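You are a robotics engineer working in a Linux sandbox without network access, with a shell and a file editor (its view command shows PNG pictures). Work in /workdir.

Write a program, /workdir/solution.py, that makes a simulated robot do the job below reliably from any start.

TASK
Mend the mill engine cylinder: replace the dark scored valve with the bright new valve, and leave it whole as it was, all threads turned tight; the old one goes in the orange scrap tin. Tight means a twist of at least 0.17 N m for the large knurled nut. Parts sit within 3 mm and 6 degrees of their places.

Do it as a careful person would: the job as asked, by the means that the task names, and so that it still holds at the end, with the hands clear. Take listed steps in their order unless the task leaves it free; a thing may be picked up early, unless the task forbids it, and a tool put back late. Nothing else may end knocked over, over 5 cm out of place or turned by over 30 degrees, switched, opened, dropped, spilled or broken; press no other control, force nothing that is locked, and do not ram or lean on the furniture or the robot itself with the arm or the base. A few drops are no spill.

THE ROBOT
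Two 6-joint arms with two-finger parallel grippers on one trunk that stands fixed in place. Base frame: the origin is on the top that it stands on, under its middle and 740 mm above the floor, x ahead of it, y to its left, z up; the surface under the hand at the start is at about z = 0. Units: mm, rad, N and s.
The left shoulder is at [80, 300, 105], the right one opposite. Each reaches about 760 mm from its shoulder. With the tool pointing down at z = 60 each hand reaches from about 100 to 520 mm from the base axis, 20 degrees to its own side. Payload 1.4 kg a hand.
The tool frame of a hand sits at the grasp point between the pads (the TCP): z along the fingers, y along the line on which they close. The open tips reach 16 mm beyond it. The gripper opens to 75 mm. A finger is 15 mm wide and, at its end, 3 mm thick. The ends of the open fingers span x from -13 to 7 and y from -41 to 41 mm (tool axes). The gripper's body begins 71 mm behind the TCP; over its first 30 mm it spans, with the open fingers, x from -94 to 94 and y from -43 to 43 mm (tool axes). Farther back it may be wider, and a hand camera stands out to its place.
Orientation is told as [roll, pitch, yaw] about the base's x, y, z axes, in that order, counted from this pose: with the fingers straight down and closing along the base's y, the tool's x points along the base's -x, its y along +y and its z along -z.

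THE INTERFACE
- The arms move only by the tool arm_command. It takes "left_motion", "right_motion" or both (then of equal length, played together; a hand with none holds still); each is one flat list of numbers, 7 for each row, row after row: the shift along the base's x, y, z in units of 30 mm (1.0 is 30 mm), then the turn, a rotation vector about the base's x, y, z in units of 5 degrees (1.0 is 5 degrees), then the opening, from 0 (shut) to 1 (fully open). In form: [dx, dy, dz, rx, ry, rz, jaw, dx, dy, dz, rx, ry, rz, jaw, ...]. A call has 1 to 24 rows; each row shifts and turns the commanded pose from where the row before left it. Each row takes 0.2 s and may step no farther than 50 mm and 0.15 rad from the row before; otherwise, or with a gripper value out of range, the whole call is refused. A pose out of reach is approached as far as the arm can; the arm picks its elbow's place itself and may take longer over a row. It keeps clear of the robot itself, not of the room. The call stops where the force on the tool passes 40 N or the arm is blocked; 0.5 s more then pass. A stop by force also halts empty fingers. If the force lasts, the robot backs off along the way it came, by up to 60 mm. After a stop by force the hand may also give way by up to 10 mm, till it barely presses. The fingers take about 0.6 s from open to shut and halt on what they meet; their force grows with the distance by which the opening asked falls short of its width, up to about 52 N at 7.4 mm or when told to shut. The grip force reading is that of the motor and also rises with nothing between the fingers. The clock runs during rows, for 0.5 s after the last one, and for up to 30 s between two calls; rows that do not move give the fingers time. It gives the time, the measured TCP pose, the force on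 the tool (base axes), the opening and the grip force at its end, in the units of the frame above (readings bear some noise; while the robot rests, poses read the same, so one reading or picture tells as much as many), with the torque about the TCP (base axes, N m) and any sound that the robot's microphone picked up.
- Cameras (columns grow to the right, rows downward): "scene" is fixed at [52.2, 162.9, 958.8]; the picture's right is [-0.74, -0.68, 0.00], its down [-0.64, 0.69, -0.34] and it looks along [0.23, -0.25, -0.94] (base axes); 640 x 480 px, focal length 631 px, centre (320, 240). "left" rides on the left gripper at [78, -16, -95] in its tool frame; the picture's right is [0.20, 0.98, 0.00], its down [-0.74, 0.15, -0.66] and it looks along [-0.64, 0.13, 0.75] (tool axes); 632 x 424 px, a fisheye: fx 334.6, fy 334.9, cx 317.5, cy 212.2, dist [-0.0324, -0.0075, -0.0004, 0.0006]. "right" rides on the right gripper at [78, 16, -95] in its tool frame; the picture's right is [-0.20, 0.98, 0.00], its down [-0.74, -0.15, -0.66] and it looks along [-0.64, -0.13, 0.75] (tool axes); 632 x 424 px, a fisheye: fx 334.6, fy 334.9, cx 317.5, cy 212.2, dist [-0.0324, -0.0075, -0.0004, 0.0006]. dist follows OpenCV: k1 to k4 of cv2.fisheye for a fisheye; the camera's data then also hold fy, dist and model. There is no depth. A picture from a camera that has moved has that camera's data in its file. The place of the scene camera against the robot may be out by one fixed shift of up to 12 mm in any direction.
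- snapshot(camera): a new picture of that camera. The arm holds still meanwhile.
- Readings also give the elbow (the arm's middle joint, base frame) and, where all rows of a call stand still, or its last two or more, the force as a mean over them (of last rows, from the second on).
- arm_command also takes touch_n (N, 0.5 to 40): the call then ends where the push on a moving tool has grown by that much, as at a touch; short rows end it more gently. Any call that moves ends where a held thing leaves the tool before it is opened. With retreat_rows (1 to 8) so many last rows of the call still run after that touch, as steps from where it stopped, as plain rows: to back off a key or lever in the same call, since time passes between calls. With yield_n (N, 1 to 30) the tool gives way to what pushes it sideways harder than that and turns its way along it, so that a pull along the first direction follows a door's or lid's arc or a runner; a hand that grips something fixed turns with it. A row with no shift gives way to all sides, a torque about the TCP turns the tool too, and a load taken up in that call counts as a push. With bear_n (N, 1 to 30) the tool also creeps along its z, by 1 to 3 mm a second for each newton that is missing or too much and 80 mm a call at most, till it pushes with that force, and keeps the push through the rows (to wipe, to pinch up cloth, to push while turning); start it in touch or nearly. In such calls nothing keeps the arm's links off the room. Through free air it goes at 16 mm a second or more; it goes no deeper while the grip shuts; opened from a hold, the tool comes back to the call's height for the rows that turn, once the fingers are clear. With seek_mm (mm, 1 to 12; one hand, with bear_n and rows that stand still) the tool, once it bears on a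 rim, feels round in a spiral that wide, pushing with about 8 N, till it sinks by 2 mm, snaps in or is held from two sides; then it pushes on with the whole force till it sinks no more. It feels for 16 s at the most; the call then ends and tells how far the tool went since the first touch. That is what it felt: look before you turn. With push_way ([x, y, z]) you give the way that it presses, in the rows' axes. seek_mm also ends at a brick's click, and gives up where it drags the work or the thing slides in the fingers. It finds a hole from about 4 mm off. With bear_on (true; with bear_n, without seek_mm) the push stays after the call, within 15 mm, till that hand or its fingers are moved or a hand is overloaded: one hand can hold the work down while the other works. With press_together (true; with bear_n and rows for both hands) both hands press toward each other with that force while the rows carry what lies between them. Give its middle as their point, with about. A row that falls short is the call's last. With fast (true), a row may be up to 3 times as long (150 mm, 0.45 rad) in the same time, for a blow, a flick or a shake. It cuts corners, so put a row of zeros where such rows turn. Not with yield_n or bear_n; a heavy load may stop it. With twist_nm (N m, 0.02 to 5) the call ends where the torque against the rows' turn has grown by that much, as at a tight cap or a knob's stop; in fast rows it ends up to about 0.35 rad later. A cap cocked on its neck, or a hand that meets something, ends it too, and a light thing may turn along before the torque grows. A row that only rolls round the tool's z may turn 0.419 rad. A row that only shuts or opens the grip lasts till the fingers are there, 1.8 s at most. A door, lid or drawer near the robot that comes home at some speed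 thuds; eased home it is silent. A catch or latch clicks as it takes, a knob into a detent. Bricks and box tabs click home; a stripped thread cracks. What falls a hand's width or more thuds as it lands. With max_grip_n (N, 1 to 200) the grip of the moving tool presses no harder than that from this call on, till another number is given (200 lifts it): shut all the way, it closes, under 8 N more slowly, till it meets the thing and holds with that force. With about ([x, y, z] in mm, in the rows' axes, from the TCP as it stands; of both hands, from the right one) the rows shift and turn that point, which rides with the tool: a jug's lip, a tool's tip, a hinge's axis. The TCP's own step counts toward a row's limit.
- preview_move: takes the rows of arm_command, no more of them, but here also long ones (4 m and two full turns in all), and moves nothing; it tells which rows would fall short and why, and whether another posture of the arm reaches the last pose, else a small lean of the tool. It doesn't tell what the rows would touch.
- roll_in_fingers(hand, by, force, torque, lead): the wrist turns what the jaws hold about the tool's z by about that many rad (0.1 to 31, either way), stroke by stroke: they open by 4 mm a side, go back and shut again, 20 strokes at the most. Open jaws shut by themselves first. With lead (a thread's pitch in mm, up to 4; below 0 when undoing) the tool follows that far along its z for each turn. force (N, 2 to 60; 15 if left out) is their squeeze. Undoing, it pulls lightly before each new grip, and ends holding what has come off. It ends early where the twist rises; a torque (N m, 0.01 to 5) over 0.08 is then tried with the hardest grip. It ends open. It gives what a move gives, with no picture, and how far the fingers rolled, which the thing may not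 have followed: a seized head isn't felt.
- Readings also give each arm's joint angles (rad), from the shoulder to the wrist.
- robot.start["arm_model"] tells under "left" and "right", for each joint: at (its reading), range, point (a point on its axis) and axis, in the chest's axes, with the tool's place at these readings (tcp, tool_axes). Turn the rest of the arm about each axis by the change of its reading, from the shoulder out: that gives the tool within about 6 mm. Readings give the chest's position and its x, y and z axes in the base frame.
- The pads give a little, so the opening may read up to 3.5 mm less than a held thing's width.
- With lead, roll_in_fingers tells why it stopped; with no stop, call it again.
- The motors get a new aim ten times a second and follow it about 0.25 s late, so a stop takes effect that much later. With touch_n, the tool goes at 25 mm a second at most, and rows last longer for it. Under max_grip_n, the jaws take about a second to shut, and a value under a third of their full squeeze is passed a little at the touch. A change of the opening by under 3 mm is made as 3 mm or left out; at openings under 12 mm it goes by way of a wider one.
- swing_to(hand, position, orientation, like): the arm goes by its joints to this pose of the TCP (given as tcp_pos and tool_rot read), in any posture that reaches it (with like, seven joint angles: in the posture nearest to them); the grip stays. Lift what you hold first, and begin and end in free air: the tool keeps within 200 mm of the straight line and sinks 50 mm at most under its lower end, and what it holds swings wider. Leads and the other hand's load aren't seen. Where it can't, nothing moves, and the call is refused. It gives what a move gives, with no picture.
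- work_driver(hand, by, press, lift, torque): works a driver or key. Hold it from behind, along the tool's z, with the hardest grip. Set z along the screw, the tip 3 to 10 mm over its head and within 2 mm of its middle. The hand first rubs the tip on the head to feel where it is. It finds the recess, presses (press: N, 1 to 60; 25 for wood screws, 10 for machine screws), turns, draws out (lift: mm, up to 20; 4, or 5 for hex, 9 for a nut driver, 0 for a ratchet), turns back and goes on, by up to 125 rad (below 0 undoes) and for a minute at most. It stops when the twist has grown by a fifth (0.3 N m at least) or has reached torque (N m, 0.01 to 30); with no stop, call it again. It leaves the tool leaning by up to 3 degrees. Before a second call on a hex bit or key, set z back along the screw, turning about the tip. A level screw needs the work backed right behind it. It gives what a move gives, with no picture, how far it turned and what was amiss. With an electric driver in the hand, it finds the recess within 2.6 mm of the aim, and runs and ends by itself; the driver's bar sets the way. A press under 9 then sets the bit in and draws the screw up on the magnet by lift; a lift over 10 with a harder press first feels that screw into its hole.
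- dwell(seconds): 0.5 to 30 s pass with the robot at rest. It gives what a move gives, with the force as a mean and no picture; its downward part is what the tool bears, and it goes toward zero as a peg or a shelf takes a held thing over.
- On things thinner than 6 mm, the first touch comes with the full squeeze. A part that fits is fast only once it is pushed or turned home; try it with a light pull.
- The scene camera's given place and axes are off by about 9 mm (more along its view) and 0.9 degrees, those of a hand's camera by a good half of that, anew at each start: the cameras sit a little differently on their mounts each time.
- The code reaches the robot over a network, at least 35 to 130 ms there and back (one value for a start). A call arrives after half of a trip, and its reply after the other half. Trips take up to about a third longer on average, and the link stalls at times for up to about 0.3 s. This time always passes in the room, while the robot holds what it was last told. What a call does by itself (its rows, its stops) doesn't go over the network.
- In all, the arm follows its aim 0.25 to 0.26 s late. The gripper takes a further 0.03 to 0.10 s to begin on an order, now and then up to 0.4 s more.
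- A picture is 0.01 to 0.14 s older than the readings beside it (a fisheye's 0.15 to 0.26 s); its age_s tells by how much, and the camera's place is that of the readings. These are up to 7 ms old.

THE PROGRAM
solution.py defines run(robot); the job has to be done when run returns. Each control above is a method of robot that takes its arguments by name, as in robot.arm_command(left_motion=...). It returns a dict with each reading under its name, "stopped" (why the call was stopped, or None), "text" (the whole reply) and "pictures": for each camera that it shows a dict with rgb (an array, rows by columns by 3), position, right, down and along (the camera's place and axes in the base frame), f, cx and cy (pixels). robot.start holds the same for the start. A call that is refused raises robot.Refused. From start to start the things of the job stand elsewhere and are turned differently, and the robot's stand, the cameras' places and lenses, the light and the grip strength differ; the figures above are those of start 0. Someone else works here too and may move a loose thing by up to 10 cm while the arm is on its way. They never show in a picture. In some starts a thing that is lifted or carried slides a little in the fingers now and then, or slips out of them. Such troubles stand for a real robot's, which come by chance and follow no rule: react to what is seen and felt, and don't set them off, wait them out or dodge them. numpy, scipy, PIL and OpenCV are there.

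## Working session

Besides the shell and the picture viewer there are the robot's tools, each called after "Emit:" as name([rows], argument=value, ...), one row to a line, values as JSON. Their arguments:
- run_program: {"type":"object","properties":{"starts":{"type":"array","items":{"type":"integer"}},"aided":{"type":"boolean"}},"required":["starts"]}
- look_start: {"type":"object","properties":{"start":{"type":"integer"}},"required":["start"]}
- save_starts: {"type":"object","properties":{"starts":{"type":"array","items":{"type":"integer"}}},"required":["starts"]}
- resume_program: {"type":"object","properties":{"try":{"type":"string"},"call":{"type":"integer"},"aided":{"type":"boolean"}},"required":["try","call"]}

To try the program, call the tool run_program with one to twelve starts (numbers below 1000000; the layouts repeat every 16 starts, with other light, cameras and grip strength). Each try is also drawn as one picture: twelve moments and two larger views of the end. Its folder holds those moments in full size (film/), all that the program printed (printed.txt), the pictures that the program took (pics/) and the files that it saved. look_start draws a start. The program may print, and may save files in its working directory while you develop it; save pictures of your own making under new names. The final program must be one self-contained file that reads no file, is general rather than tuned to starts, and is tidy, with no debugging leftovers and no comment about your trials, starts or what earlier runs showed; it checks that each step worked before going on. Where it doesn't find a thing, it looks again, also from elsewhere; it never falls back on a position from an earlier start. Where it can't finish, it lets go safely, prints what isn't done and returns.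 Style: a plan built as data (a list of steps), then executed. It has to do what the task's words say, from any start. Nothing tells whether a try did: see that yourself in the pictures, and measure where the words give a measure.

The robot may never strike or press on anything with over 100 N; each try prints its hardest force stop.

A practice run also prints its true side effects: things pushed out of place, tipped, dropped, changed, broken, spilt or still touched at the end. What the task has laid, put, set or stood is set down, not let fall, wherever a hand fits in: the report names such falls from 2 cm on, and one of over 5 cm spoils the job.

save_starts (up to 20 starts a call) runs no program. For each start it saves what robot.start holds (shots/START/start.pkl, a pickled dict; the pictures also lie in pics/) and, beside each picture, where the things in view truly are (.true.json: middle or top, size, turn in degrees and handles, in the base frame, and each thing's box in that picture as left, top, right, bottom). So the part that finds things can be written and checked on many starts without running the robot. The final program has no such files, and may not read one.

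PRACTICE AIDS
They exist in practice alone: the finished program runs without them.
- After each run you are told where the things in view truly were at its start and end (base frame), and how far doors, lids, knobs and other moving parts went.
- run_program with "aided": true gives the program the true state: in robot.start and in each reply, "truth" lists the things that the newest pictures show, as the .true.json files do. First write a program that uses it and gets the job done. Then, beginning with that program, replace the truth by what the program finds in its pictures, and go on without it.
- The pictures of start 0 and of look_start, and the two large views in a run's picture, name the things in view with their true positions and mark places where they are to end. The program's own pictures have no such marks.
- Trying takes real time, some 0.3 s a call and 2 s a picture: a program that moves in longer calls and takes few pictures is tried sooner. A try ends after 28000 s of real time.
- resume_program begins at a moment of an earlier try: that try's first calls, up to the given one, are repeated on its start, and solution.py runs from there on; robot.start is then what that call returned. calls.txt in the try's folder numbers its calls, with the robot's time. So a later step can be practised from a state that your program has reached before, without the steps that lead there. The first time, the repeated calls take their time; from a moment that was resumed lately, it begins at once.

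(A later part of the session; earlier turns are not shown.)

```bash
cd /workdir/dev; cat src/50_arm.py src/60_things.py
```

```text
# ---------------------------------------------------------------- arms


class Trouble(Exception):
    """A step did not work out."""


def hand_pose(position, yaw, pitch=0.0):
    """The fingers down at position and turned by yaw; pitch lifts the camera's side."""
    return pose(position, turn((0, 0, yaw)) @ turn((0, pitch, 0)) @ DOWN)


class Arm:
    """One arm. Its poses are in the cylinder's frame: the motors' readings, corrected by what pictures have shown."""

    JOINTS = [0, 1, 3, 4, 5, 6]
    FRICTION = np.array([4.5, 10, 8.5, 7, 5.5, 7.5]) * 1e-3
    STRAIGHTEST_ELBOW = 0.62

    def __init__(self, robot, side):
        self.robot, self.side = robot, side
        model, chest = robot.start["arm_model"][side], np.array(robot.start["chest position"]).round()
        self.home = np.array(model["at"])[self.JOINTS]
        self.limits = np.array(model["range"])[self.JOINTS]
        self.pivots = np.array(model["point"])[self.JOINTS] + chest
        self.axes = unit(np.array(model["axis"])[self.JOINTS])
        self.home_pose = pose(model["tcp"] + chest, Rotation.from_matrix(np.transpose(model["tool_axes"])).as_matrix())
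        self.root, self.offsets, self.sag, self.jaw = np.eye(4), np.zeros(6), np.zeros(6), 1.0
        self.held, self.grip, self.calibrated, self.oriented = None, None, False, False
        self.take(robot.start, lost_aim=True)
        self.mount = inverse(self.forward(self.joints)) @ View(robot.start["pictures"][side]).frame

    def forward(self, joints, with_jacobian=False):
        """The tool's pose in the robot's own frame."""
        frame, pivots, axes = np.eye(4), [], []
        for pivot, axis, angle in zip(self.pivots, self.axes, joints - self.home):
            pivots.append(place(frame, pivot))
            axes.append(frame[:3, :3] @ axis)
            link = turn(axis * angle)
            frame = frame @ pose(pivot - link @ pivot, link)
        frame = frame @ self.home_pose
        if not with_jacobian:
            return frame
        return frame, np.vstack([np.cross(axes, frame[:3, 3] - np.array(pivots)).T, np.transpose(axes)])

    def backward(self, goal, seed=None):
        """The joint angles for a pose in the robot's own frame, or None."""
        if seed is None:
            seed = self.home.copy()
            bearing = np.arctan2(*(goal[:2, 3] - self.pivots[0, :2])[::-1])
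            seed[0] = bearing * np.sign(self.axes[0, 2])
            seed[5] = wrapped(np.arctan2(-goal[0, 1], goal[1, 1]) - bearing) * np.sign(self.axes[5, 2])
        joints, scale = np.array(seed, float), np.array([1, 1, 1, 200, 200, 200])
        for _ in range(20):
            frame, jacobian = self.forward(joints, True)
            miss, jacobian = step_between(frame, goal) * scale, jacobian * scale[:, None]
            if length(miss) < 0.005:
                return joints
            change = np.linalg.solve(jacobian.T @ jacobian + 4 * np.eye(6), jacobian.T @ miss)
            joints += change * min(1, 0.4 / np.abs(change).max())
        return None

    def tool_at(self, joints):
        return self.root @ self.forward(joints + self.offsets)

    @property
    def tool(self):
        return self.tool_at(self.joints)

    @property
    def base(self):
        return place(self.root, self.pivots[0] * (1, 1, 0))

    def bearing(self, position):
        return np.arctan2(position[1] - self.base[1], position[0] - self.base[0])

    def solve(self, goal, seed=None):
        """The joint readings at a pose, and how near the nearest of them comes to its end (below 0: past it)."""
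        joints = self.backward(inverse(self.root) @ goal, seed)
        if joints is None:
            return None, -1.0
        joints = joints - self.offsets
        return joints, min(*(joints - self.limits[:, 0]), *(self.limits[:, 1] - joints),
                           joints[2] - self.STRAIGHTEST_ELBOW)

    def reaches(self, goal, slack=0.03):
        return goal is not None and self.solve(goal)[1] > slack

    def leaning(self, goal, slack=0.04):
        """The pose itself or, where that is too high or too far, with the fingers leaning outward; else None."""
        bearing, lean = self.bearing(goal[:3, 3]), 0.0
        while lean < 42 * DEG:
            leant = nudged(goal, np.array([0, 0, 0, np.sin(bearing), -np.cos(bearing), 0]) * lean)
            lack = slack - self.solve(leant)[1]
            if lack < 0:
                return leant
            lean += np.clip(0.7 * lack, 0.005, 0.15)
        return None

    def joints_for(self, goal, seed=None):
        joints, slack = (None, -1.0) if goal is None else self.solve(goal, seed)
        if slack < -0.08:
            raise Trouble(f"the {self.side} hand cannot reach its goal")
        return joints

    def heading(self, tool):
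        """The yaw of a hand's pose, counted within half a turn of the arm's bearing."""
        bearing = self.bearing(tool[:3, 3])
        return bearing + wrapped(yaw_of(tool[:3, :3] @ DOWN) - bearing)

    def lifted(self, goal, height):
        return self.leaning(shifted(goal, UP * height), 0.015)

    def take(self, reply, lost_aim=False):
        """Takes in the readings of a reply."""
        def reading(name):
            return np.array(reply[f"{self.side}_{name}"], float)
        read = pose(reading("tcp_pos"), Rotation.from_euler("xyz", reading("tool_rot")).as_matrix() @ DOWN)
        rounded = reading("joint angles")[self.JOINTS]
        joints = self.backward(read, rounded)
        self.joints = rounded if joints is None else joints
        self.gap, self.grip_force = float(reading("finger_gap")), float(reading("gripper_force"))
        self.force, self.torque = reading("ft_force"), reading("torque")
        if lost_aim:
            self.aim = self.joints.copy()

    def play(self, path, **options):
        """Sends the aim along a list of joint angles. Tells whether the call ran to its end."""
        largest = np.array([45, 0.14]) * (3 if options.get("fast") else 1)
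        aims, rows = [self.aim], []
        for joints in path:
            start, joints = aims[-1], np.clip(joints, self.limits[:, 0] + 0.004, self.limits[:, 1] - 0.004)
            size = np.linalg.norm(step_between(self.forward(start), self.forward(joints)).reshape(2, 3), axis=1)
            count = int((size / largest).max()) + 1
            for k in range(1, count + 1):
                aims.append(start + (joints - start) * k / count)
                step = step_between(self.forward(aims[-2]), self.forward(aims[-1]))
                rows.append([*(step[:3] / 30), *(step[3:] / (5 * DEG)), self.jaw])
        for first in range(0, len(rows), 24):
            motion = np.ravel(rows[first:first + 24]).tolist()
            reply = self.robot.arm_command(**{f"{self.side}_motion": motion}, **options)
            self.aim = aims[min(first + 24, len(rows))]
            cut_short = bool(reply["stopped"]) or "out of reach" in reply["text"]
            self.take(reply, lost_aim=cut_short)
            if self.held and self.gap < self.held.extent(self.grip[1, :3]) * 2 - 6:
                part, self.held = self.held, None
                part.frame, part.sure = self.tool @ self.grip, False
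                raise Trouble(f"the {part.name} slipped out of the fingers")
            if cut_short:
                return False
        return True

    def follow(self, path, **options):
        """Moves along a list of joint angles, leading each joint by its friction and the sag that it has shown."""
        aims, start, lead = [], self.joints, self.aim - self.joints - self.sag
        for before, joints in itertools.pairwise([start, *path]):
            change = joints - before
            lead = np.where(np.abs(change) > 1.5e-3, self.FRICTION * np.sign(change), lead)
            lead = np.clip(lead, -self.FRICTION, self.FRICTION)
            aims.append(joints + lead + self.sag)
        if not self.play(aims, **options):
            return False
        moved = np.abs(self.joints - start) > 0.025
        self.sag = np.clip(self.sag + 0.2 * moved * np.clip(path[-1] - self.joints, -0.015, 0.015), -0.02, 0.02)
        return True

    def slide(self, goal, pace=12.0):
        """A straight move, at pace mm a row."""
        self.joints_for(goal, self.joints)
        start, path = self.tool, [self.joints]
        step = step_between(start, goal)
        count = int(max(1, np.ceil(length(step[:3]) / pace), np.ceil(length(step[3:]) / 0.1)))
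        for k in range(1, count + 1):
            path.append(self.joints_for(nudged(start, step * k / count), path[-1]))
        if not self.follow(path[1:]):
            raise Trouble(f"the {self.side} hand was stopped on its way")

    def settle(self, goal, within=0.7, tries=6):
        """Works the joints up to a pose close by, against their friction and the load."""
        wanted = self.joints_for(goal, self.joints)
        for _ in range(tries):
            miss = step_between(self.tool, goal)
            if length(miss[:3]) < within and length(miss[3:]) < within * DEG:
                break
            error = wanted - self.joints
            way = np.sign(error)
            aim = way * np.maximum(way * (self.aim + 0.8 * error), way * (wanted + self.sag) + 0.6 * self.FRICTION)
            aim = np.where(np.abs(error) > 1e-3, aim, self.aim)
            self.play([np.clip(self.aim + np.clip(aim - self.aim, -0.03, 0.03), self.joints - 0.06, self.joints + 0.06)])

    def set_jaw(self, gap, relax=False, **options):
        """Opens or shuts the fingers; with relax, the arm stops pushing on what it touches."""
        self.jaw = float(np.clip(gap / 75, 0, 1))
        self.play([self.joints + self.sag if relax else self.aim], **options)

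    def snap(self):
        """A picture of the hand's camera, taken at rest."""
        view = View(self.robot.snapshot(camera=self.side)["pictures"][self.side])
        view.frame = self.tool @ self.mount
        view.covers = [(gripper_shape(self.gap), inverse(self.mount), 1.5)]
        return view


# ---------------------------------------------------------------- the things of the job
# Places are told in the cylinder's frame: its origin is on the table under the valve, x points to the piston rod.

BOARD_TOP, PORT_FACE, STUD_TOP, STUD_X = 12.0, 82.0, 123.0, 29.0
BOARD = ((-270, -70, 0), (270, 180, BOARD_TOP))
TIN_INSIDE = (48, 33)
BASE_PLATE = ((-77.8, -51.8, BOARD_TOP), (77.8, 51.8, 26.3))
SEAT_RIM = ((-15, -14, PORT_FACE), (15, 14, 86.6))


def is_mat(view):
    return (view.red < -0.07) & (view.yellow > 0.01)


def is_wood(view):
    return (np.abs(view.red - 0.15) < 0.09) & (np.abs(view.yellow - 0.25) < 0.11)


def is_blue(view):
    return view.red + view.yellow < -0.33


def is_brass(view):
    return (view.yellow > 0.37) & (view.red < 0.22 + 0.25 * view.yellow)


def is_bronze(view):
    return (view.yellow > 0.12) & (np.abs(view.red - 0.25) < 0.15) & (view.grey < 4.75)


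def is_steel(view):
    return np.hypot(view.red - 0.01, view.yellow - 0.01) < 0.1


def is_orange(view):
    return (view.red > 0.42) & (view.yellow > 0.22)


def cylinder_shape():
    shape = Shape().box(*BASE_PLATE).join(Shape(6).box(*BOARD)).oblong(39, 25, PORT_FACE)
    shape.solid(list(itertools.product((-39, 39), (-25, 25), (26, PORT_FACE))))
    shape.solid(list(itertools.product(*zip(*SEAT_RIM))))
    shape.rod((46.8, 0, 55.6), 8.7, 9.5, 0, ends=(1,)).rod((56.3, 0, 55.6), 3, 20, 0, ends=())
    for side in (-1, 1):
        shape.rod((46.8 * side, 0, 55.6), 25.7, -6.1 * side, 0)
        shape.rod((STUD_X * side, 0, PORT_FACE), 2.7, STUD_TOP - PORT_FACE, ends=())
    return shape


def slab_shape(half_height, chamfer=0.0, window=None):
    shape, corners = Shape(), []
    for side in (-1, 1):
        for inset, z in ((chamfer, half_height), (0, half_height - chamfer)):
            corners += itertools.product((inset - 39, 39 - inset), (inset - 25, 25 - inset), (z * side,))
        shape.oblong(39, 25, (half_height - chamfer) * side)
        for x in (-STUD_X, STUD_X):
            shape.join(Shape(2).circle(np.array((x, 0, half_height * side)), 3.6))
        if window:
            shape.oblong(*window, half_height * side)
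    return shape.solid(corners)


def nut_shape():
    shape = Shape(2).rod((0, 0, -4.8), 12.28, 11.3)
    return shape.circle(np.array((0, 0, 6.5)), 3.2).circle(np.array((0, 0, -4.8)), 3.2)


def valve_shape():
    shape = Shape(2).box((-11.8, -10.8, -8.3), (11.8, 10.8, 3.3))
    return shape.box((2.8, -10.3, 3.3), (7.9, 10.3, 8.5)).box((-7.9, -10.3, 3.3), (-2.8, 10.3, 8.5))


def tin_shape():
    shape = Shape(4).solid(list(itertools.product((-55, 55), (-40, 40), (-11, 11))))
    for side in (-1, 1):
        shape.line((-44, 40 * side, 11), (44, 40 * side, 11)).line((55 * side, -29, 11), (55 * side, 29, 11))
        shape.line((-44, 40 * side, -11), (44, 40 * side, -11)).line((55 * side, -29, -11), (55 * side, 29, -11))
    return shape


class Part:
    """A loose thing. Its frame sits at its middle; seat is that frame when the part is in its place.

    It looks the same after each of turns equal turns about its z. ups are the axes that may point up as it lies.
    grip_depth is how far beyond the TCP its middle is held, and mouth the height at which it meets its guide.
    """

    def __init__(self, name, shape, half, colour, ups, seat=None, grip_depth=12.5, mouth=None, turns=2):
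        self.name, self.shape, self.half, self.colour = name, shape, np.array(half, float), colour
        self.ups, self.turns, self.grip_depth, self.mouth = np.array(ups, float), turns, grip_depth, mouth
        self.seat = self.frame = None if seat is None else pose(seat)
        self.fitted = self.sure = seat is not None
        self.radius = length(self.half[:2]) if turns == 2 else half[0]
        self.boxes, self.missed = [(-self.half, self.half)], []

    def copies(self, frame):
        return [frame @ flat(0, 0, 0, 2 * np.pi * k / self.turns) for k in range(self.turns)]

    def extent(self, direction):
        """How far the part reaches from its middle along a direction in its own frame."""
        if self.turns == 2:
            return float(np.abs(direction) @ self.half)
        return float(length(direction[:2]) * self.radius + abs(direction[2]) * self.half[2])


def make_parts():
    x, y, z = np.eye(3)
    parts = [Part(f"{end} nut", nut_shape(), (12.3, 12.3, 6.5), is_brass, (z, x), (stud, 0, 118.5), 12.0, 129.5, 12)
             for end, stud in (("rear", -STUD_X), ("front", STUD_X))]
    parts += [Part("plate", slab_shape(5, 0.5), (39, 25, 5), is_steel, (z,), (0, 0, 107), 12.5, 128.0),
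              Part("chest", slab_shape(10, window=(17.8, 16.2)), (39, 25, 10), is_blue, (z, y), (0, 0, 92), 9.5, 133.0),
              Part("tin", tin_shape(), (55, 40, 11), is_orange, (z,))]
    parts += [Part(name, valve_shape(), (12, 11, 8.5), colour, (z, -z, x, y), (0, 0, 90.5), 14.5, 95.0)
              for name, colour in (("old valve", is_bronze), ("new valve", is_brass))]
    parts = {part.name: part for part in parts}
    parts["new valve"].frame, parts["new valve"].fitted, parts["new valve"].sure = None, False, False
    parts["tin"].boxes = [((-55, -40, -11), (55, 40, -7)), ((-55, -40, -11), (-49, 40, 11)), ((49, -40, -11), (55, 40, 11)),
                          ((-55, -40, -11), (55, -34, 11)), ((-55, 34, -11), (55, 40, 11))]
    return parts
```

```bash
cd /workdir/dev; cat src/30_view.py src/40_calib.py src/65_pose.py src/70_bench.py
```

```text
# ---------------------------------------------------------------- pictures


class View:
    """One picture and the place of the camera that took it."""

    def __init__(self, picture):
        self.rgb = np.asarray(picture["rgb"], np.uint8)
        self.height, self.width = self.rgb.shape[:2]
        self.focal = np.array([picture["f"], picture.get("fy", picture["f"])])
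        self.centre = np.array([picture["cx"], picture["cy"]]) - 0.5
        self.dist = np.array(picture["dist"]) if picture.get("model") == "fisheye" else None
        axes = Rotation.from_matrix(np.column_stack([picture[k] for k in ("right", "down", "along")]))
        self.frame = pose(picture["position"], axes.as_matrix())
        self.light = cv2.GaussianBlur(self.rgb.astype(np.float32) + 25, (0, 0), 0.7)
        self.tone = np.log(self.light)
        self.grey = self.tone.mean(axis=2)
        self.red, self.yellow = self.tone[..., 0] - self.tone[..., 1], self.tone[..., 1] - self.tone[..., 2]
        self.ink = 1.8 * self.tone - 0.8 * self.grey[..., None]
        self.covers = []

    def _bent(self, angle):
        return angle * np.polyval(np.r_[self.dist[::-1], 1], angle ** 2)

    def pixels(self, points):
        """Where points, given in the camera's own frame, lie in the picture."""
        if self.dist is None:
            return points[..., :2] / np.maximum(points[..., 2:], 1) * self.focal + self.centre
        radius = np.linalg.norm(points[..., :2], axis=-1, keepdims=True) + 1e-9
        angle = np.minimum(np.arctan2(radius, points[..., 2:]), 1.5)
        return points[..., :2] * self._bent(angle) / radius * self.focal + self.centre

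    def project(self, points):
        return self.pixels(place(inverse(self.frame), points))

    def rays(self, pixels):
        plane = (np.asarray(pixels, float) - self.centre) / self.focal
        depth = np.ones_like(plane[..., :1])
        if self.dist is not None:
            radius = np.linalg.norm(plane, axis=-1, keepdims=True) + 1e-9
            angle = radius.copy()
            for _ in range(6):
                angle += radius - self._bent(angle)
            plane, depth = plane * np.sin(angle) / radius, np.cos(angle)
        return unit(np.concatenate([plane, depth], axis=-1)) @ self.frame[:3, :3].T

    def on_level(self, pixels, z):
        """Where the rays through these pixels meet the height z."""
        rays = self.rays(pixels)
        return self.frame[:3, 3] + rays * ((z - self.frame[2, 3]) / np.minimum(rays[..., 2:], -0.02))

    def inside(self, pixels, border=4):
        inside = np.all((pixels >= border) & (pixels <= np.array([self.width, self.height]) - 1 - border), axis=-1)
        if self.dist is not None:
            inside &= np.linalg.norm(pixels - self.centre, axis=-1) < 328 - border
        return inside

    def clear(self, points, covers=()):
        """Which points, given in the camera's frame, are in the picture with nothing in front."""
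        clear = self.inside(self.pixels(points))
        for shape, frame, skin in [*self.covers, *covers]:
            back = inverse(frame)
            clear &= ~shape.hides(back[:3, 3], place(back, points), skin)
        return clear

    def edges(self, shape, frame, covers=()):
        """The visible edge points of a shape at frame (in the camera's frame), in the shape's own."""
        points, tangents = shape.edges(inverse(frame)[:3, 3])
        clear = self.clear(place(frame, points), covers)
        return points[clear], tangents[clear]

    def across(self, frame, points, tangents):
        """The pixels of edge points, and the directions across their edges."""
        pixels = self.pixels(place(frame, points))
        along = unit(self.pixels(place(frame, points + 0.05 * tangents)) - pixels)
        return pixels, along[:, ::-1] * (1, -1)

    @staticmethod
    def sample(image, pixels):
        pixels = pixels.astype(np.float32)
        return cv2.remap(image, pixels[..., 0], pixels[..., 1], cv2.INTER_LINEAR, borderMode=cv2.BORDER_REPLICATE)

    def steps(self, pixels, normals, reach, brighter=False):
        """Offsets and strengths of the strongest colour steps on a short line through each pixel."""
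        offsets = np.arange(-reach - 1.5, reach + 1.6, 0.5)
        line = pixels[:, None] + normals[:, None] * offsets[:, None]
        beside = normals[:, None, ::-1] * (1.2, -1.2)
        colour = sum(self.sample(self.light, line + k * beside) for k in (-1, 0, 1)) / 3
        change, level = colour[:, 4:] - colour[:, :-4], (colour[:, 4:] + colour[:, :-4]).mean(axis=2) / 2
        change = 1.8 * change - 0.8 * change.mean(axis=2, keepdims=True)
        rise = change.mean(axis=2) if brighter else np.sqrt((change ** 2).mean(axis=2))
        before, here, after = rise[:, :-2], rise[:, 1:-1], rise[:, 2:]
        peaks = np.where((here >= before) & (here > after), here / level[:, 1:-1], 0)
        where = offsets[3:-3] + 0.25 * np.clip((before - after) / (before - 2 * here + after - 1e-9), -1, 1)
        best = np.argsort(-peaks, axis=1)[:, :2 + int(reach) // 4]
        return np.take_along_axis(where, best, 1), np.take_along_axis(peaks, best, 1)


Fit = collections.namedtuple("Fit", "values information agree count")


def best_change(slopes, offsets, trust, at, reach, tries):
    """The change of the parameters that lays most edge points on a colour step, sought from several starts."""
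    size = len(at)
    changes = np.random.default_rng(0).normal(size=(tries, size))
    travel = np.sqrt(((changes @ slopes.T) ** 2).mean(axis=1))
    changes *= (np.minimum(1.5, 0.6 * reach / (travel + 1e-9)) * np.sqrt(np.linspace(0, 1, tries)))[:, None]
    for width in np.geomspace(max(reach / 3, 1.0), 0.7, 8 if tries > 1 else 4):
        misses = offsets - (changes @ slopes.T)[..., None]
        weights = trust / (1 + (misses / width) ** 2) ** 2
        nearest = weights.argmax(axis=2)[..., None]
        miss = np.take_along_axis(misses, nearest, 2)[..., 0]
        weight = np.take_along_axis(weights, nearest, 2)[..., 0] / width ** 2
        information = (slopes.T * weight[:, None]) @ slopes
        pull = (weight * miss) @ slopes - (at + changes)
        changes += np.linalg.solve(information + np.eye(size), pull[..., None])[..., 0]
    support = (trust * np.exp(-((offsets - (changes @ slopes.T)[..., None]) / 1.2) ** 2)).max(axis=2).sum(axis=1)
    best = np.argmax(support - 0.5 * ((at + changes) ** 2).sum(axis=1))
    return changes[best], information[best], support[best] / len(slopes)


def fit_edges(sights, frames_of, spread, reach=None, start=None, brighter=False):
    """Changes some values till the edges of a shape lie on colour steps.

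    Each sight is a view and a function that gives the shape's visible edges. frames_of(values) gives the shape's
    frame as each of these cameras has it, and spread is how uncertain the values are beforehand.
    """
    spread = np.asarray(spread, float)
    values = np.zeros(len(spread)) if start is None else np.array(start, float)
    while True:
        probes = [frames_of(values + 1e-3 * step) for step in np.diag(spread)]
        lines, slopes = [], []
        for k, ((view, edges), frame) in enumerate(zip(sights, frames_of(values))):
            points, tangents = edges(frame)
            if len(points) >= 4:
                pixels, normals = view.across(frame, points, tangents)
                moved = view.pixels(np.array([place(probe[k], points) for probe in probes]))
                slopes.append(((moved - pixels) * normals).sum(axis=2).T / 1e-3)
                lines.append((view, pixels, normals))
        if not lines:
            return Fit(values, np.zeros((len(spread),) * 2), 0.0, 0)
        slopes = np.vstack(slopes)
        reach = reach or int(np.clip(2.5 * np.sqrt((slopes ** 2).sum(axis=1).mean()), 5, 36))
        offsets, strengths = np.concatenate([view.steps(*line, reach, brighter) for view, *line in lines], axis=1)
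        trust = np.clip((strengths - 0.03) / 0.17, 0, 1)
        change, information, agree = best_change(slopes, offsets, trust, values / spread, reach,
                                                 1 if reach < 4 else 4 * reach)
        values = values + change * spread
        if reach <= 2:
            return Fit(values, information / np.outer(spread, spread), float(agree), len(trust))
        reach = max(2, round(reach / 2.3))


def calibrate_mount(shots, mount):
    """The camera's true frame in the tool's, from the fingers' outlines in shots of (view, gap)."""
    def outline(gap):
        points, tangents = [], []
        for side in (-1, 1):
            corners = (FINGER + (0, gap / 2, 0)) * (1, side, 1)
            for a, b, count, first, last in FINGER_EDGES:
                points.append(corners[a] + np.outer(np.linspace(first, last, count), corners[b] - corners[a]))
                tangents.append(np.tile(side * unit(corners[b] - corners[a]), (count, 1)))
        return np.vstack(points), np.vstack(tangents)

    shifts = np.array(list(itertools.product(np.arange(-15, 15.1, 1.5), repeat=3)))
    scores = np.zeros(len(shifts))
    for view, gap in shots:
        points, tangents = outline(gap)
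        normals = view.across(inverse(mount), points, tangents)[1]
        pixels = view.pixels(place(inverse(mount), points - shifts[:, None]))
        grey = cv2.GaussianBlur(view.grey, (0, 0), 1.5)
        rise = view.sample(grey, pixels + 2.5 * normals) - view.sample(grey, pixels - 2.5 * normals)
        scores += np.clip(rise, -0.3, 0.3).mean(axis=1)
    sights = [(view, lambda _, edges=outline(gap): edges) for view, gap in shots]
    fits = [fit_edges(sights, lambda values: [inverse(nudged(mount, values))] * len(shots), [4] * 3 + [0.3 * DEG] * 3,
                      8, np.r_[shift, 0, 0, 0], brighter=True) for shift in shifts[np.argsort(-scores)[:4]]]
    best = max(fits, key=lambda fit: fit.agree)
    return nudged(mount, best.values), best.agree


# ---------------------------------------------------------------- how a loose part lies


def edge_maps(view, centre, size, blur):
    """For eight directions, how much each pixel of a patch looks like an edge that runs that way."""
    patch = view.sample(view.ink, np.stack(np.meshgrid(*[np.arange(-size, size + 1)] * 2), axis=-1) + centre)
    right, down = cv2.Sobel(patch, -1, 1, 0) / 4, cv2.Sobel(patch, -1, 0, 1) / 4
    maps = []
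    for angle in np.arange(8) * np.pi / 8:
        across, along = (np.sqrt(((right * np.cos(a) + down * np.sin(a)) ** 2).mean(axis=2))
                         for a in (angle, angle + np.pi / 2))
        strength = np.clip((across - 1.2 * along - 0.015) / 0.11, 0, 1).astype(np.float32)
        maps.append(cv2.GaussianBlur(cv2.dilate(strength, np.ones((3, 3))) if blur > 1 else strength, (0, 0), blur))
    return np.array(maps)


class Patch:
    """The part of a picture round a point, for trying out many poses of a shape."""

    def __init__(self, view, position, radius, slack, blur):
        self.view, self.back = view, inverse(view.frame)
        self.scale = view.focal[0] / length(place(self.back, position))
        self.centre, self.slack = view.project(position).round(), int(slack * self.scale)
        self.size = int(1.5 * radius * self.scale) + self.slack + 8
        self.maps = edge_maps(view, self.centre, self.size, blur)
        self.windows = np.lib.stride_tricks.sliding_window_view(self.maps, (2 * self.slack + 1,) * 2, axis=(1, 2))

    def support(self, shape, frame):
        """How many millimetres of the shape's edges are borne out, less those that aren't, and at what shift."""
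        seen = self.back @ frame
        points, tangents = self.view.edges(shape, seen)
        if len(points) < 4:
            return 0.0, np.zeros(3)
        pixels, normals = self.view.across(seen, points, tangents)
        weights = shape.spacing * np.linalg.norm(np.cross(unit(points - inverse(seen)[:3, 3]), tangents), axis=1)
        way = np.round(np.arctan2(normals[:, 1], normals[:, 0]) * 8 / np.pi).astype(int) % 8
        column, row = np.clip(np.round(pixels - self.centre) + self.size - self.slack, 0,
                              2 * (self.size - self.slack)).astype(int).T
        scores = np.tensordot(weights, self.windows[way, row, column], 1) - 0.3 * weights.sum()
        at = np.unravel_index(scores.argmax(), scores.shape)
        rays = self.view.rays([self.centre, self.centre + np.array(at[::-1]) - self.slack])
        return float(scores[at]), (rays[1] - rays[0]) * length(seen[:3, 3])


# ---------------------------------------------------------------- keeping track


def spot_cylinder(view):
    """The likeliest frame of the cylinder, by the colours of the board and the mat round it, and how well it fits."""
    cell = 6.0
    x, y = np.meshgrid(np.arange(-250, 900, cell), np.arange(-750, 750, cell), indexing="ij")

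    def from_above(image, z):
        points = np.stack([x, y, np.full_like(x, z)], axis=-1)
        pixels = view.project(points)
        ahead = (points - view.frame[:3, 3]) @ view.frame[:3, 2] > 0
        return view.sample(image.astype(np.float32), pixels) * (view.inside(pixels) & ahead)

    wood, mat = from_above(is_wood(view), BOARD_TOP), from_above(is_mat(view), BOARD_TOP)
    blue = from_above(is_blue(view) - 0.5 * (is_wood(view) | is_mat(view)), 70)
    around = np.stack(np.meshgrid(*[np.arange(-60, 61) * cell] * 2, [0], indexing="ij"), axis=-1)[:, :, 0]
    best = (-np.inf, None)
    for yaw in np.arange(0, 360, 3) * DEG:
        u, v = np.moveaxis(around @ turn((0, 0, yaw)), -1, 0)[:2]
        beyond = np.maximum(np.abs(u) - 270, np.abs(v - 55) - 125)
        base = (np.abs(u) < 78) & (np.abs(v) < 52)
        board, rim, body = (beyond < 0) & ~base, (beyond > 0) & (beyond < 40), (np.abs(u) < 45) & (np.abs(v) < 35)
        layers = ((wood, 1.0 * board - rim - 2.0 * base), (mat, 1.0 * rim - board - base), (blue, 8.0 * body))
        score = sum(cv2.filter2D(image, -1, weights.astype(np.float32), borderType=cv2.BORDER_CONSTANT)
                    for image, weights in layers) / board.sum()
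        at = np.unravel_index(score.argmax(), score.shape)
        if score[at] > best[0]:
            best = (float(score[at]), flat(x[at], y[at], 0, yaw))
    return best[1], best[0]


class Bench:
    """The arms and the things, as far as the pictures have shown them.

    A Kalman filter holds the steady error of each joint's reading and where the cylinder stands.
    """

    STEADY_ERROR = np.array([25, 20, 20, 40, 30, 40]) * 1e-3
    PASSING_ERROR = np.array([3, 2.5, 2.5, 2.5, 2.5, 2.5]) * 1e-3

    def __init__(self, robot):
        self.robot, self.parts = robot, make_parts()
        self.arms = [Arm(robot, "left"), Arm(robot, "right")]
        self.cylinder, self.clutter = cylinder_shape(), []
        self.state, self.doubt, self.main = np.zeros(15), None, None

    def assume_cylinder(self, frame):
        self.state = np.r_[np.zeros(12), frame[:2, 3], yaw_of(frame)]
        self.doubt = np.diag(np.r_[self.STEADY_ERROR, self.STEADY_ERROR, 18, 18, 2.5 * DEG] ** 2)
        for arm in self.arms:
            arm.oriented = False
        self.spread_state()

    def spread_state(self):
        for k, arm in enumerate(self.arms):
            arm.root = inverse(flat(self.state[12], self.state[13], 0, self.state[14]))
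            arm.offsets = self.state[6 * k:6 * k + 6].copy()

    def landmarks(self):
        shape = Shape().join(self.cylinder)
        for part in self.parts.values():
            if part.fitted:
                shape.join(part.shape, part.frame)
        return shape

    def covers(self, view, part, skin):
        """What may stand in front of a part in a picture."""
        back = inverse(view.frame)
        return [(self.cylinder, back, skin)] + [(other.shape, back @ other.frame, skin) for other in self.parts.values()
                                                if other.frame is not None and other is not part and other.name != "tin"
                                                and all(other is not arm.held for arm in self.arms)]

    def overview(self):
        """A picture of the fixed camera, with its place set right by the board and the cylinder."""
        view = View(self.robot.snapshot(camera="scene")["pictures"]["scene"])
        told = self.arms[0].root @ view.frame
        fit = fit_edges([(view, functools.partial(view.edges, self.landmarks()))],
                        lambda values: [inverse(nudged(told, values))], [10] * 3 + [0.8 * DEG] * 3)
        view.frame = nudged(told, fit.values) if fit.agree > 0.25 else told
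        view.agree = fit.agree
        return view

    def look(self, arm, trust_grip=False):
        """Takes a picture, and learns from it how a held part sits and where the hand truly is."""
        view = arm.snap()
        if arm.held:
            if not trust_grip:
                self.see_held(arm, view)
            view.covers.append((arm.held.shape, inverse(arm.mount) @ arm.grip, 1.5))
        view.agree = self.see_landmarks(arm, view)
        return view

    def see_held(self, arm, view):
        """Finds how the held part sits. That it has slid far or turned is believed only if that fits clearly better."""
        sights = [(view, functools.partial(view.edges, arm.held.shape))]
        fits = [fit_edges(sights, lambda values: [inverse(arm.mount) @ nudged(arm.grip, values)],
                          [shift, 0.3 * shift, shift, tilt * DEG / 4, tilt * DEG, tilt * DEG / 4])
                for shift, tilt in ((1, 0.2), (2.5, 3), (6, 10))]
        fit = fits[np.argmax([fit.agree - 0.06 * k for k, fit in enumerate(fits)])]
        if fit.agree > 0.35:
            arm.grip = nudged(arm.grip, fit.values)
        view.held_agree = fit.agree

    def see_landmarks(self, arm, view):
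        """Corrects the hand's pose by the cylinder and the board. An arm's first picture gets a wide search."""
        own = slice(6 * self.arms.index(arm), 6 * self.arms.index(arm) + 6)
        sights, root = [(view, functools.partial(view.edges, self.landmarks()))], np.linalg.cholesky(self.doubt)

        def frames_of(values):
            state = self.state + root @ values[:15]
            tool = arm.forward(arm.joints + state[own] + values[15:])
            return [inverse(tool @ arm.mount) @ flat(state[12], state[13], 0, state[14])]

        tries, good, least = (6, 0.45, 0.35) if arm.oriented else (80, 0.57, 0.52)
        chance, best = np.random.default_rng(0), None
        for k in range(tries):
            spread = np.r_[np.ones(15), self.PASSING_ERROR * (3 if k else 1)]
            start = spread * chance.normal(size=21) * (k > 1)
            fit = fit_edges(sights, frames_of, spread, start=best.values + 0.6 * start if k % 3 == 2 else start)
            if best is None or fit.agree > best.agree + 0.04:
                best, best_spread = fit, spread
            if best.agree > good:
                break
        if best.agree < least or best.count < 20:
            return 0.0
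        doubt = np.linalg.inv(0.3 * best.information + np.diag(best_spread ** -2.0))[:15, :15]
        self.state, self.doubt = self.state + root @ best.values[:15], root @ doubt @ root.T
        self.spread_state()
        arm.offsets += best.values[15:]
        arm.oriented, view.frame = True, arm.tool @ arm.mount
        return best.agree
```

```bash
cd /workdir/dev; cat src/75_find.py src/80_moves.py
```

```text
# ---------------------------------------------------------------- finding loose parts


def ground(bench, points, part):
    """The height of the surface on which a part would lie at these points."""
    top = max([PORT_FACE] + [slab.seat[2, 3] + slab.half[2] for slab in map(bench.parts.get, ("chest", "plate"))
                             if slab.fitted and slab is not part])
    height, tin = np.zeros(np.shape(points)[:-1]), bench.parts["tin"]
    for low, high in (BOARD, BASE_PLATE, ((-39, -25), (39, 25, top))):
        height[np.all((points[..., :2] > low[:2]) & (points[..., :2] < high[:2]), axis=-1)] = high[2]
    if tin.sure and part is not tin:
        height[np.all(np.abs(place(inverse(tin.frame), points)[..., :2]) < TIN_INSIDE, axis=-1)] = tin.frame[2, 3] - 7
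    return height


def spots(bench, view, part):
    """Places at which a picture shows a blob of the part's colour and size, as (score, position), best first."""
    cell = 2.5
    points = np.stack(np.meshgrid(np.arange(-390, 390, cell), np.arange(-400, 195, cell), [0], indexing="ij"), -1)[:, :, 0]
    points[..., 2] = ground(bench, points, part) + part.half[2]
    local = place(inverse(view.frame), points)
    likeness = np.where(is_mat(view) | is_wood(view), 0, 0.3) + 0.7 * part.colour(view)
    likeness = view.sample(likeness.astype(np.float32), view.pixels(local))
    some = likeness > 0
    likeness[some] *= view.clear(local[some], bench.covers(view, part, 2.5))
    inner, outer = (cv2.GaussianBlur(likeness, (0, 0), k * part.radius / cell) for k in (0.45, 1.2))
    score = 2 * (inner - outer)
    peaks = (score > 0.12) & (score >= cv2.dilate(score, np.ones((int(3 * part.radius / cell),) * 2)))
    return sorted(zip(score[peaks], points[peaks]), key=lambda spot: -spot[0])


def resting_axes(part, leaning):
    """The ways in which a part may lie: flat on a face, or else leaning on something."""
    leans = [np.eye(3)] if not leaning else [turn(tilt * DEG * np.array([np.cos(way), np.sin(way), 0]))
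                                             for tilt in (20, 36) for way in np.arange(8) * np.pi / 4]
    for up in part.ups:
        upright = turn(np.cross(up, UP) * np.pi / 2) if up[2] == 0 else np.diag([1, up[2], up[2]])
        for yaw in np.arange(0, 360 / part.turns if up[2] else 360, 15 if leaning else 7.5):
            yield from (lean @ turn((0, 0, yaw * DEG)) @ upright for lean in leans)


def nearest_to_rays(views, points, guess):
    """The point nearest to the rays from the cameras through these points, held weakly to a guess."""
    matrix, pull = 0.02 * np.eye(3), 0.02 * guess
    for view, point in zip(views, points):
        ray = unit(point - view.frame[:3, 3])
        across = np.eye(3) - np.outer(ray, ray)
        matrix, pull = matrix + across, pull + across @ point
    return np.linalg.solve(matrix, pull)


def colour_share(view, part, frame):
    """How much of the part's picture at this frame has its colour, and how much shows the bare table."""
    grid = np.array(list(itertools.product(np.linspace(-0.65, 0.65, 7), repeat=3))) * part.half
    points = place(inverse(view.frame) @ frame, grid)
    pixels = view.pixels(points[view.clear(points)]).round().astype(int)
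    if len(pixels) < 20:
        return 0.0, 1.0
    own = part.colour(view)[pixels[:, 1], pixels[:, 0]]
    return own.mean(), ((is_mat(view) | is_wood(view))[pixels[:, 1], pixels[:, 0]] & ~own).mean()


def fit_part(bench, views, part, frame, shift, tilt, slip=1.5):
    """Lays a part's edges on those in the views. The cameras of all but the last may be out of place by slip."""
    def frames_of(values):
        errors = [*values[6:].reshape(-1, 3), np.zeros(3)]
        return [inverse(shifted(view.frame, error)) @ nudged(frame, values[:6]) for view, error in zip(views, errors)]

    sights = [(view, functools.partial(view.edges, part.shape, covers=bench.covers(view, part, 0.5))) for view in views]
    yaw = 0.01 if part.turns > 2 and abs(frame[2, 2]) > 0.9 else 4
    fit = fit_edges(sights, frames_of, [shift, shift, 0.7 * shift, tilt * DEG, tilt * DEG, yaw * DEG]
                    + [slip] * (3 * len(views) - 3))
    return nudged(frame, fit.values[:6]), fit


def work_out_pose(bench, views, part, positions):
    """How a part lies that shows near these positions in these views, and how well that is borne out."""
    patches = [Patch(view, position, part.radius, 4 + 0.3 * part.radius, 1.5) for view, position in zip(views, positions)]
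    results = []
    for leaning in (False, True) if part.radius < 20 else (False,):
        guesses = []
        for axes in resting_axes(part, leaning):
            scores, shifts = zip(*[patch.support(part.shape, pose(position, axes))
                                   for patch, position in zip(patches, positions)])
            guesses.append((sum(scores), axes, np.add(positions, shifts)))
        tried = []
        for _, axes, points in sorted(guesses, key=lambda guess: -guess[0]):
            if len(tried) < 6 and all(length(turn_vector(copy[:3, :3].T @ other)) > 20 * DEG
                                      for other in tried for copy in part.copies(pose(axes=axes))):
                tried.append(axes)
                rest = np.r_[points[-1, :2], ground(bench, points[-1], part) + part.extent(axes[2])]
                frame, fit = fit_part(bench, views, part, pose(nearest_to_rays(views, points, rest), axes), 2,
                                      8 if leaning else 0.7)
                results.append(((fit.agree - 0.3) * fit.count * (0.9 if leaning else 1), fit.agree, frame))
    _, agree, frame = max(results, key=lambda result: result[0])
    return frame, agree


def levelled(frame, within=7 * DEG):
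    """The frame set flat on its nearest face, if it is nearly so."""
    axis = np.abs(frame[2, :3]).argmax()
    lean = np.cross(frame[:3, axis] * np.sign(frame[2, axis]), UP)
    if length(lean) > np.sin(within):
        return frame.copy()
    return nudged(frame, np.r_[0, 0, 0, unit(lean) * np.arcsin(length(lean))])


def lies_flat(frame):
    return np.abs(frame[2, :3]).max() > 0.9999


def sits_in_place(part, frame):
    """Whether a part at this frame is on its seat or, if it is a nut, on its stud."""
    if part.seat is None:
        return False
    miss = step_between(part.seat, nearest_copy(part, frame, part.seat))
    if part.turns > 2:
        return length(miss[:2]) < 3.5 and abs(miss[2] - 3) < 6
    return length(miss[:2]) < 2.5 and abs(miss[2]) < 2 and length(miss[3:]) < 4.5 * DEG


def nearest_copy(part, frame, like):
    return min(part.copies(frame), key=lambda copy: length(step_between(copy, like)[3:]))


# ---------------------------------------------------------------- moving clear of things

HOVER = 45.0
CYLINDER_BOXES = (((-48, -28, 24), (48, 28, PORT_FACE)), ((48, -9, 46), (80, 9, 66)), SEAT_RIM,
                  ((-32, -3, PORT_FACE), (-26, 3, STUD_TOP)), ((26, -3, PORT_FACE), (32, 3, STUD_TOP)))


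def finger_points(gap):
    rims = np.array([[(6.2, 0, 15.5), (6.2, 3, 15.5), (-6.6, 0, 15.5), (-6.6, 3, 15.5)],
                     [(6.2, 1, -11), (6.2, 7.5, -11), (-30, 1, -11), (-30, 7.5, -11)],
                     [(6.2, 2, -55), (6.2, 24, -50), (-70, 3, -55), (-70, 24, -55)]])
    points = np.vstack([np.linspace(rims[0], rims[1], 4), np.linspace(rims[1], rims[2], 5)[1:]]).reshape(-1, 3)
    return np.vstack([(points + (0, gap / 2, 0)) * (1, side, 1) for side in (-1, 1)])


def body_balls(arm, tool):
    """The middles and radii of balls that fill the gripper's body, the camera and the wrist."""
    balls = [(x, y, -78, 17) for x in (-78, -55, -32, -9) for y in (-45, -15, 15, 45)]
    balls += [(40, 0, -108, 14), (*(arm.mount[:3, 3] + (6, 0, -6)), 22), (-44, 0, -120, 40), (-44, 0, -160, 45)]
    middles, radii = place(tool, np.array(balls)[:, :3]), np.array(balls)[:, 3]
    sideways = unit(np.cross(UP, middles[-1] - arm.base))
    outward = unit(np.cross(tool[:3, 2], sideways))
    motors = middles[-1] + [55 * outward, 75 * np.cross(outward, sideways)]
    return np.vstack([middles, motors]), np.r_[radii, 50, 55]


class Room:
    """The boxes that a hand has to keep clear of."""

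    def __init__(self, bench, arm, without=None):
        self.arm, origin = arm, np.eye(4)
        self.boxes = [(origin, (-900, -900, -50), (900, 900, 0)), (origin, *BOARD), (origin, *BASE_PLATE)]
        self.boxes += [(origin, *box) for box in CYLINDER_BOXES]
        self.boxes.append((pose((0, 205, 0), turn((-25 * DEG, 0, 0))), (-360, 0, -20), (300, 150, 300)))
        self.boxes += [(arm.root, (-50, -50, 0), (50, 50, 90)), (arm.root, (-150, -30, 0), (20, 30, 900))]
        self.boxes += [(pose(arm.base), (-45, -45, 0), (45, 45, 130))]
        self.boxes += [(pose(other.base), (-80, -80, 0), (80, 80, 500)) for other in bench.arms if other is not arm]
        self.boxes += [(pose(spot), (-20, -20, 0), (20, 20, 25)) for spot in bench.clutter]
        for part in bench.parts.values():
            if part.frame is not None and part is not arm.held and part is not without:
                if part.sure:
                    self.boxes += [(part.frame, *box) for box in part.boxes]
                elif part.frame[2, 3] < 50:
                    reach = np.array([part.radius, part.radius, part.half[2] + 4])
                    self.boxes.append((pose(part.frame[:3, 3]), -reach, reach))

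    def stacked(self):
        frames, lows, highs = map(np.array, zip(*self.boxes))
        return frames[:, :3, :3], frames[:, None, :3, 3], lows[:, None], highs[:, None]

    def distance(self, points):
        axes, origins, lows, highs = self.stacked
        local = (points - origins) @ axes
        beyond = np.maximum(lows - local, local - highs)
        return (np.linalg.norm(np.maximum(beyond, 0), axis=-1) + np.minimum(beyond.max(axis=-1), 0)).min(axis=0)

    def finger_room(self, tool, gap):
        return float(self.distance(place(tool, finger_points(gap))).min())

    def body_room(self, tool):
        middles, radii = body_balls(self.arm, tool)
        return float((self.distance(middles) - radii).min())

    def hand_room(self, tool):
        """The room round the hand as it is now, with what it holds."""
        room = min(self.finger_room(tool, self.arm.gap), self.body_room(tool))
        if self.arm.held:
            points = np.array(list(itertools.product((-1, 0, 1), repeat=3))) * self.arm.held.half
            room = min(room, self.distance(place(tool @ self.arm.grip, points)).min())
        return room

    def opening(self, tool, width):
        """The widest useful opening with which the hand can come down to a pose and grip there, or None."""
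        if self.body_room(tool) < 5 or self.finger_room(tool, width) < 1.5:
            return None
        above = [self.arm.lifted(tool, height) for height in (15, 30, HOVER)]
        if not self.arm.reaches(tool, 0.015) or any(stop is None for stop in above):
            return None
        for gap in (width + 18, width + 9):
            if all(self.finger_room(stop, gap) > 1.5 and self.body_room(stop) > 5 for stop in [tool] + above):
                return gap
        return None


def joint_line(first, last):
    count = int(np.abs(last - first).max() / 0.09 + 1)
    return list(np.linspace(first, last, count + 1)[1:])


def tucked(arm, bearing):
    """A pose of the hand high over everything, near the arm's own foot."""
    return hand_pose(arm.base + (210 * np.cos(bearing), 210 * np.sin(bearing), 250), bearing, -27 * DEG)


def routes(arm, goal):
    """Ways to a pose, the quickest first, as lists of joint angles: up, perhaps by way of high poses, and down."""
    def column(end, joints):
        stops = (arm.leaning(shifted(end, UP * height)) for height in range(20, 200 - int(end[2, 3]), 20))
        return [joints] + [arm.joints_for(stop) for stop in itertools.takewhile(lambda stop: stop is not None, stops)]

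    def duration(route):
        return np.linalg.norm(np.diff(route, axis=0) * (1, 1, 1, 0.5, 0.5, 0.3), axis=1).sum()

    ups, downs = column(arm.tool, arm.joints), column(goal, arm.joints_for(goal))
    upright = [arm.leaning(hand_pose((*end[:2, 3], 165), arm.heading(end))) for end in (arm.tool, goal)]
    upright = [arm.joints_for(stop) for stop in upright if stop is not None]
    high = [np.r_[arm.joints_for(tucked(arm, arm.bearing(end[:3, 3])))[:5], stops[-1][5]]
            for end, stops in ((arm.tool, ups), (goal, downs))]
    byways = ([], upright[:1], upright[1:], upright, high[:1], high[1:], high)
    return sorted((ups[:i + 1] + byway + downs[j::-1] for byway in byways
                   for i in range(len(ups)) for j in range(len(downs))), key=duration)


def travel(bench, arm, goal):
    """Takes the hand to a pose, clear of whatever is in the way."""
    arm.joints_for(goal)
    room = Room(bench, arm)
    room.boxes += [(other.tool, (-100, -65, -230), (100, 65, 16)) for other in bench.arms if other is not arm]
    ends = [(end, room.hand_room(end)) for end in (arm.tool, goal)]

    def spare_at(tool):
        steps = [(step_between(tool, end), there) for end, there in ends]
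        needed = min(there - 2 + 0.25 * length(step[:2]) + 10 * length(step[3:]) for step, there in steps)
        return room.hand_room(tool) - min(18.0, needed)

    @functools.cache
    def spare_on(first, last):
        return min(spare_at(arm.tool_at(joints)) for joints in joint_line(np.array(first), np.array(last)))

    spare, best = -10.0, None
    for route in routes(arm, goal):
        legs = list(itertools.pairwise(map(tuple, route)))
        if spare < 0 and all(spare_on(*leg) > spare + 0.5 for leg in legs):
            spare, best = min(spare_on(*leg) for leg in legs), route
    if best is None:
        raise Trouble(f"the {arm.side} hand has no free way")
    if not arm.follow([joints for leg in itertools.pairwise(best) for joints in joint_line(*leg)] + best[-1:]):
        raise Trouble(f"the {arm.side} hand was stopped on its way")


def calibrate(bench, arm):
    """Finds how the hand's camera sits, from pictures of the fingers."""
    for distance, height in ((170, 100), (230, 130), (200, 80)):
        spot = hand_pose(arm.pivots[0] * (1, 1, 0) + (distance, 0, height), 0, 25 * DEG)
        travel(bench, arm, arm.root @ spot)
        shots = []
        for gap in (75, 22, 45):
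            arm.set_jaw(gap)
            shots.append((arm.snap(), arm.gap))
        mount, agree = calibrate_mount(shots, arm.mount)
        if agree > 0.55:
            arm.mount, arm.calibrated = mount, True
            return
    raise Trouble(f"the {arm.side} camera does not show the fingers")


def retire(bench, arm):
    """Takes a hand up and out of the way."""
    rest = arm.root @ hand_pose(arm.pivots[0] * (1, 1, 0) + (200, 0, 370), 0, -62 * DEG)
    if length(step_between(arm.tool, rest)[:3]) > 30:
        travel(bench, arm, rest)


def engage(bench, arm):
    """Makes an arm the working one."""
    for other in bench.arms:
        if other is not arm:
            retire(bench, other)
    if not arm.calibrated:
        calibrate(bench, arm)
    if not arm.oriented:
        look_round(bench, arm, 70 * unit(arm.base), (0, -0.7, 0.7))
    if not arm.oriented:
        raise Trouble(f"the {arm.side} camera does not show the cylinder")


def look_round(bench, arm, above, turns):
    """Pictures of the cylinder from high up, with the hand turned this way and that."""
    views = []
    for yaw in arm.bearing(above) + np.array(turns):
        travel(bench, arm, arm.leaning(hand_pose((*above[:2], 165), yaw)))
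        views.append(bench.look(arm))
    return views
```

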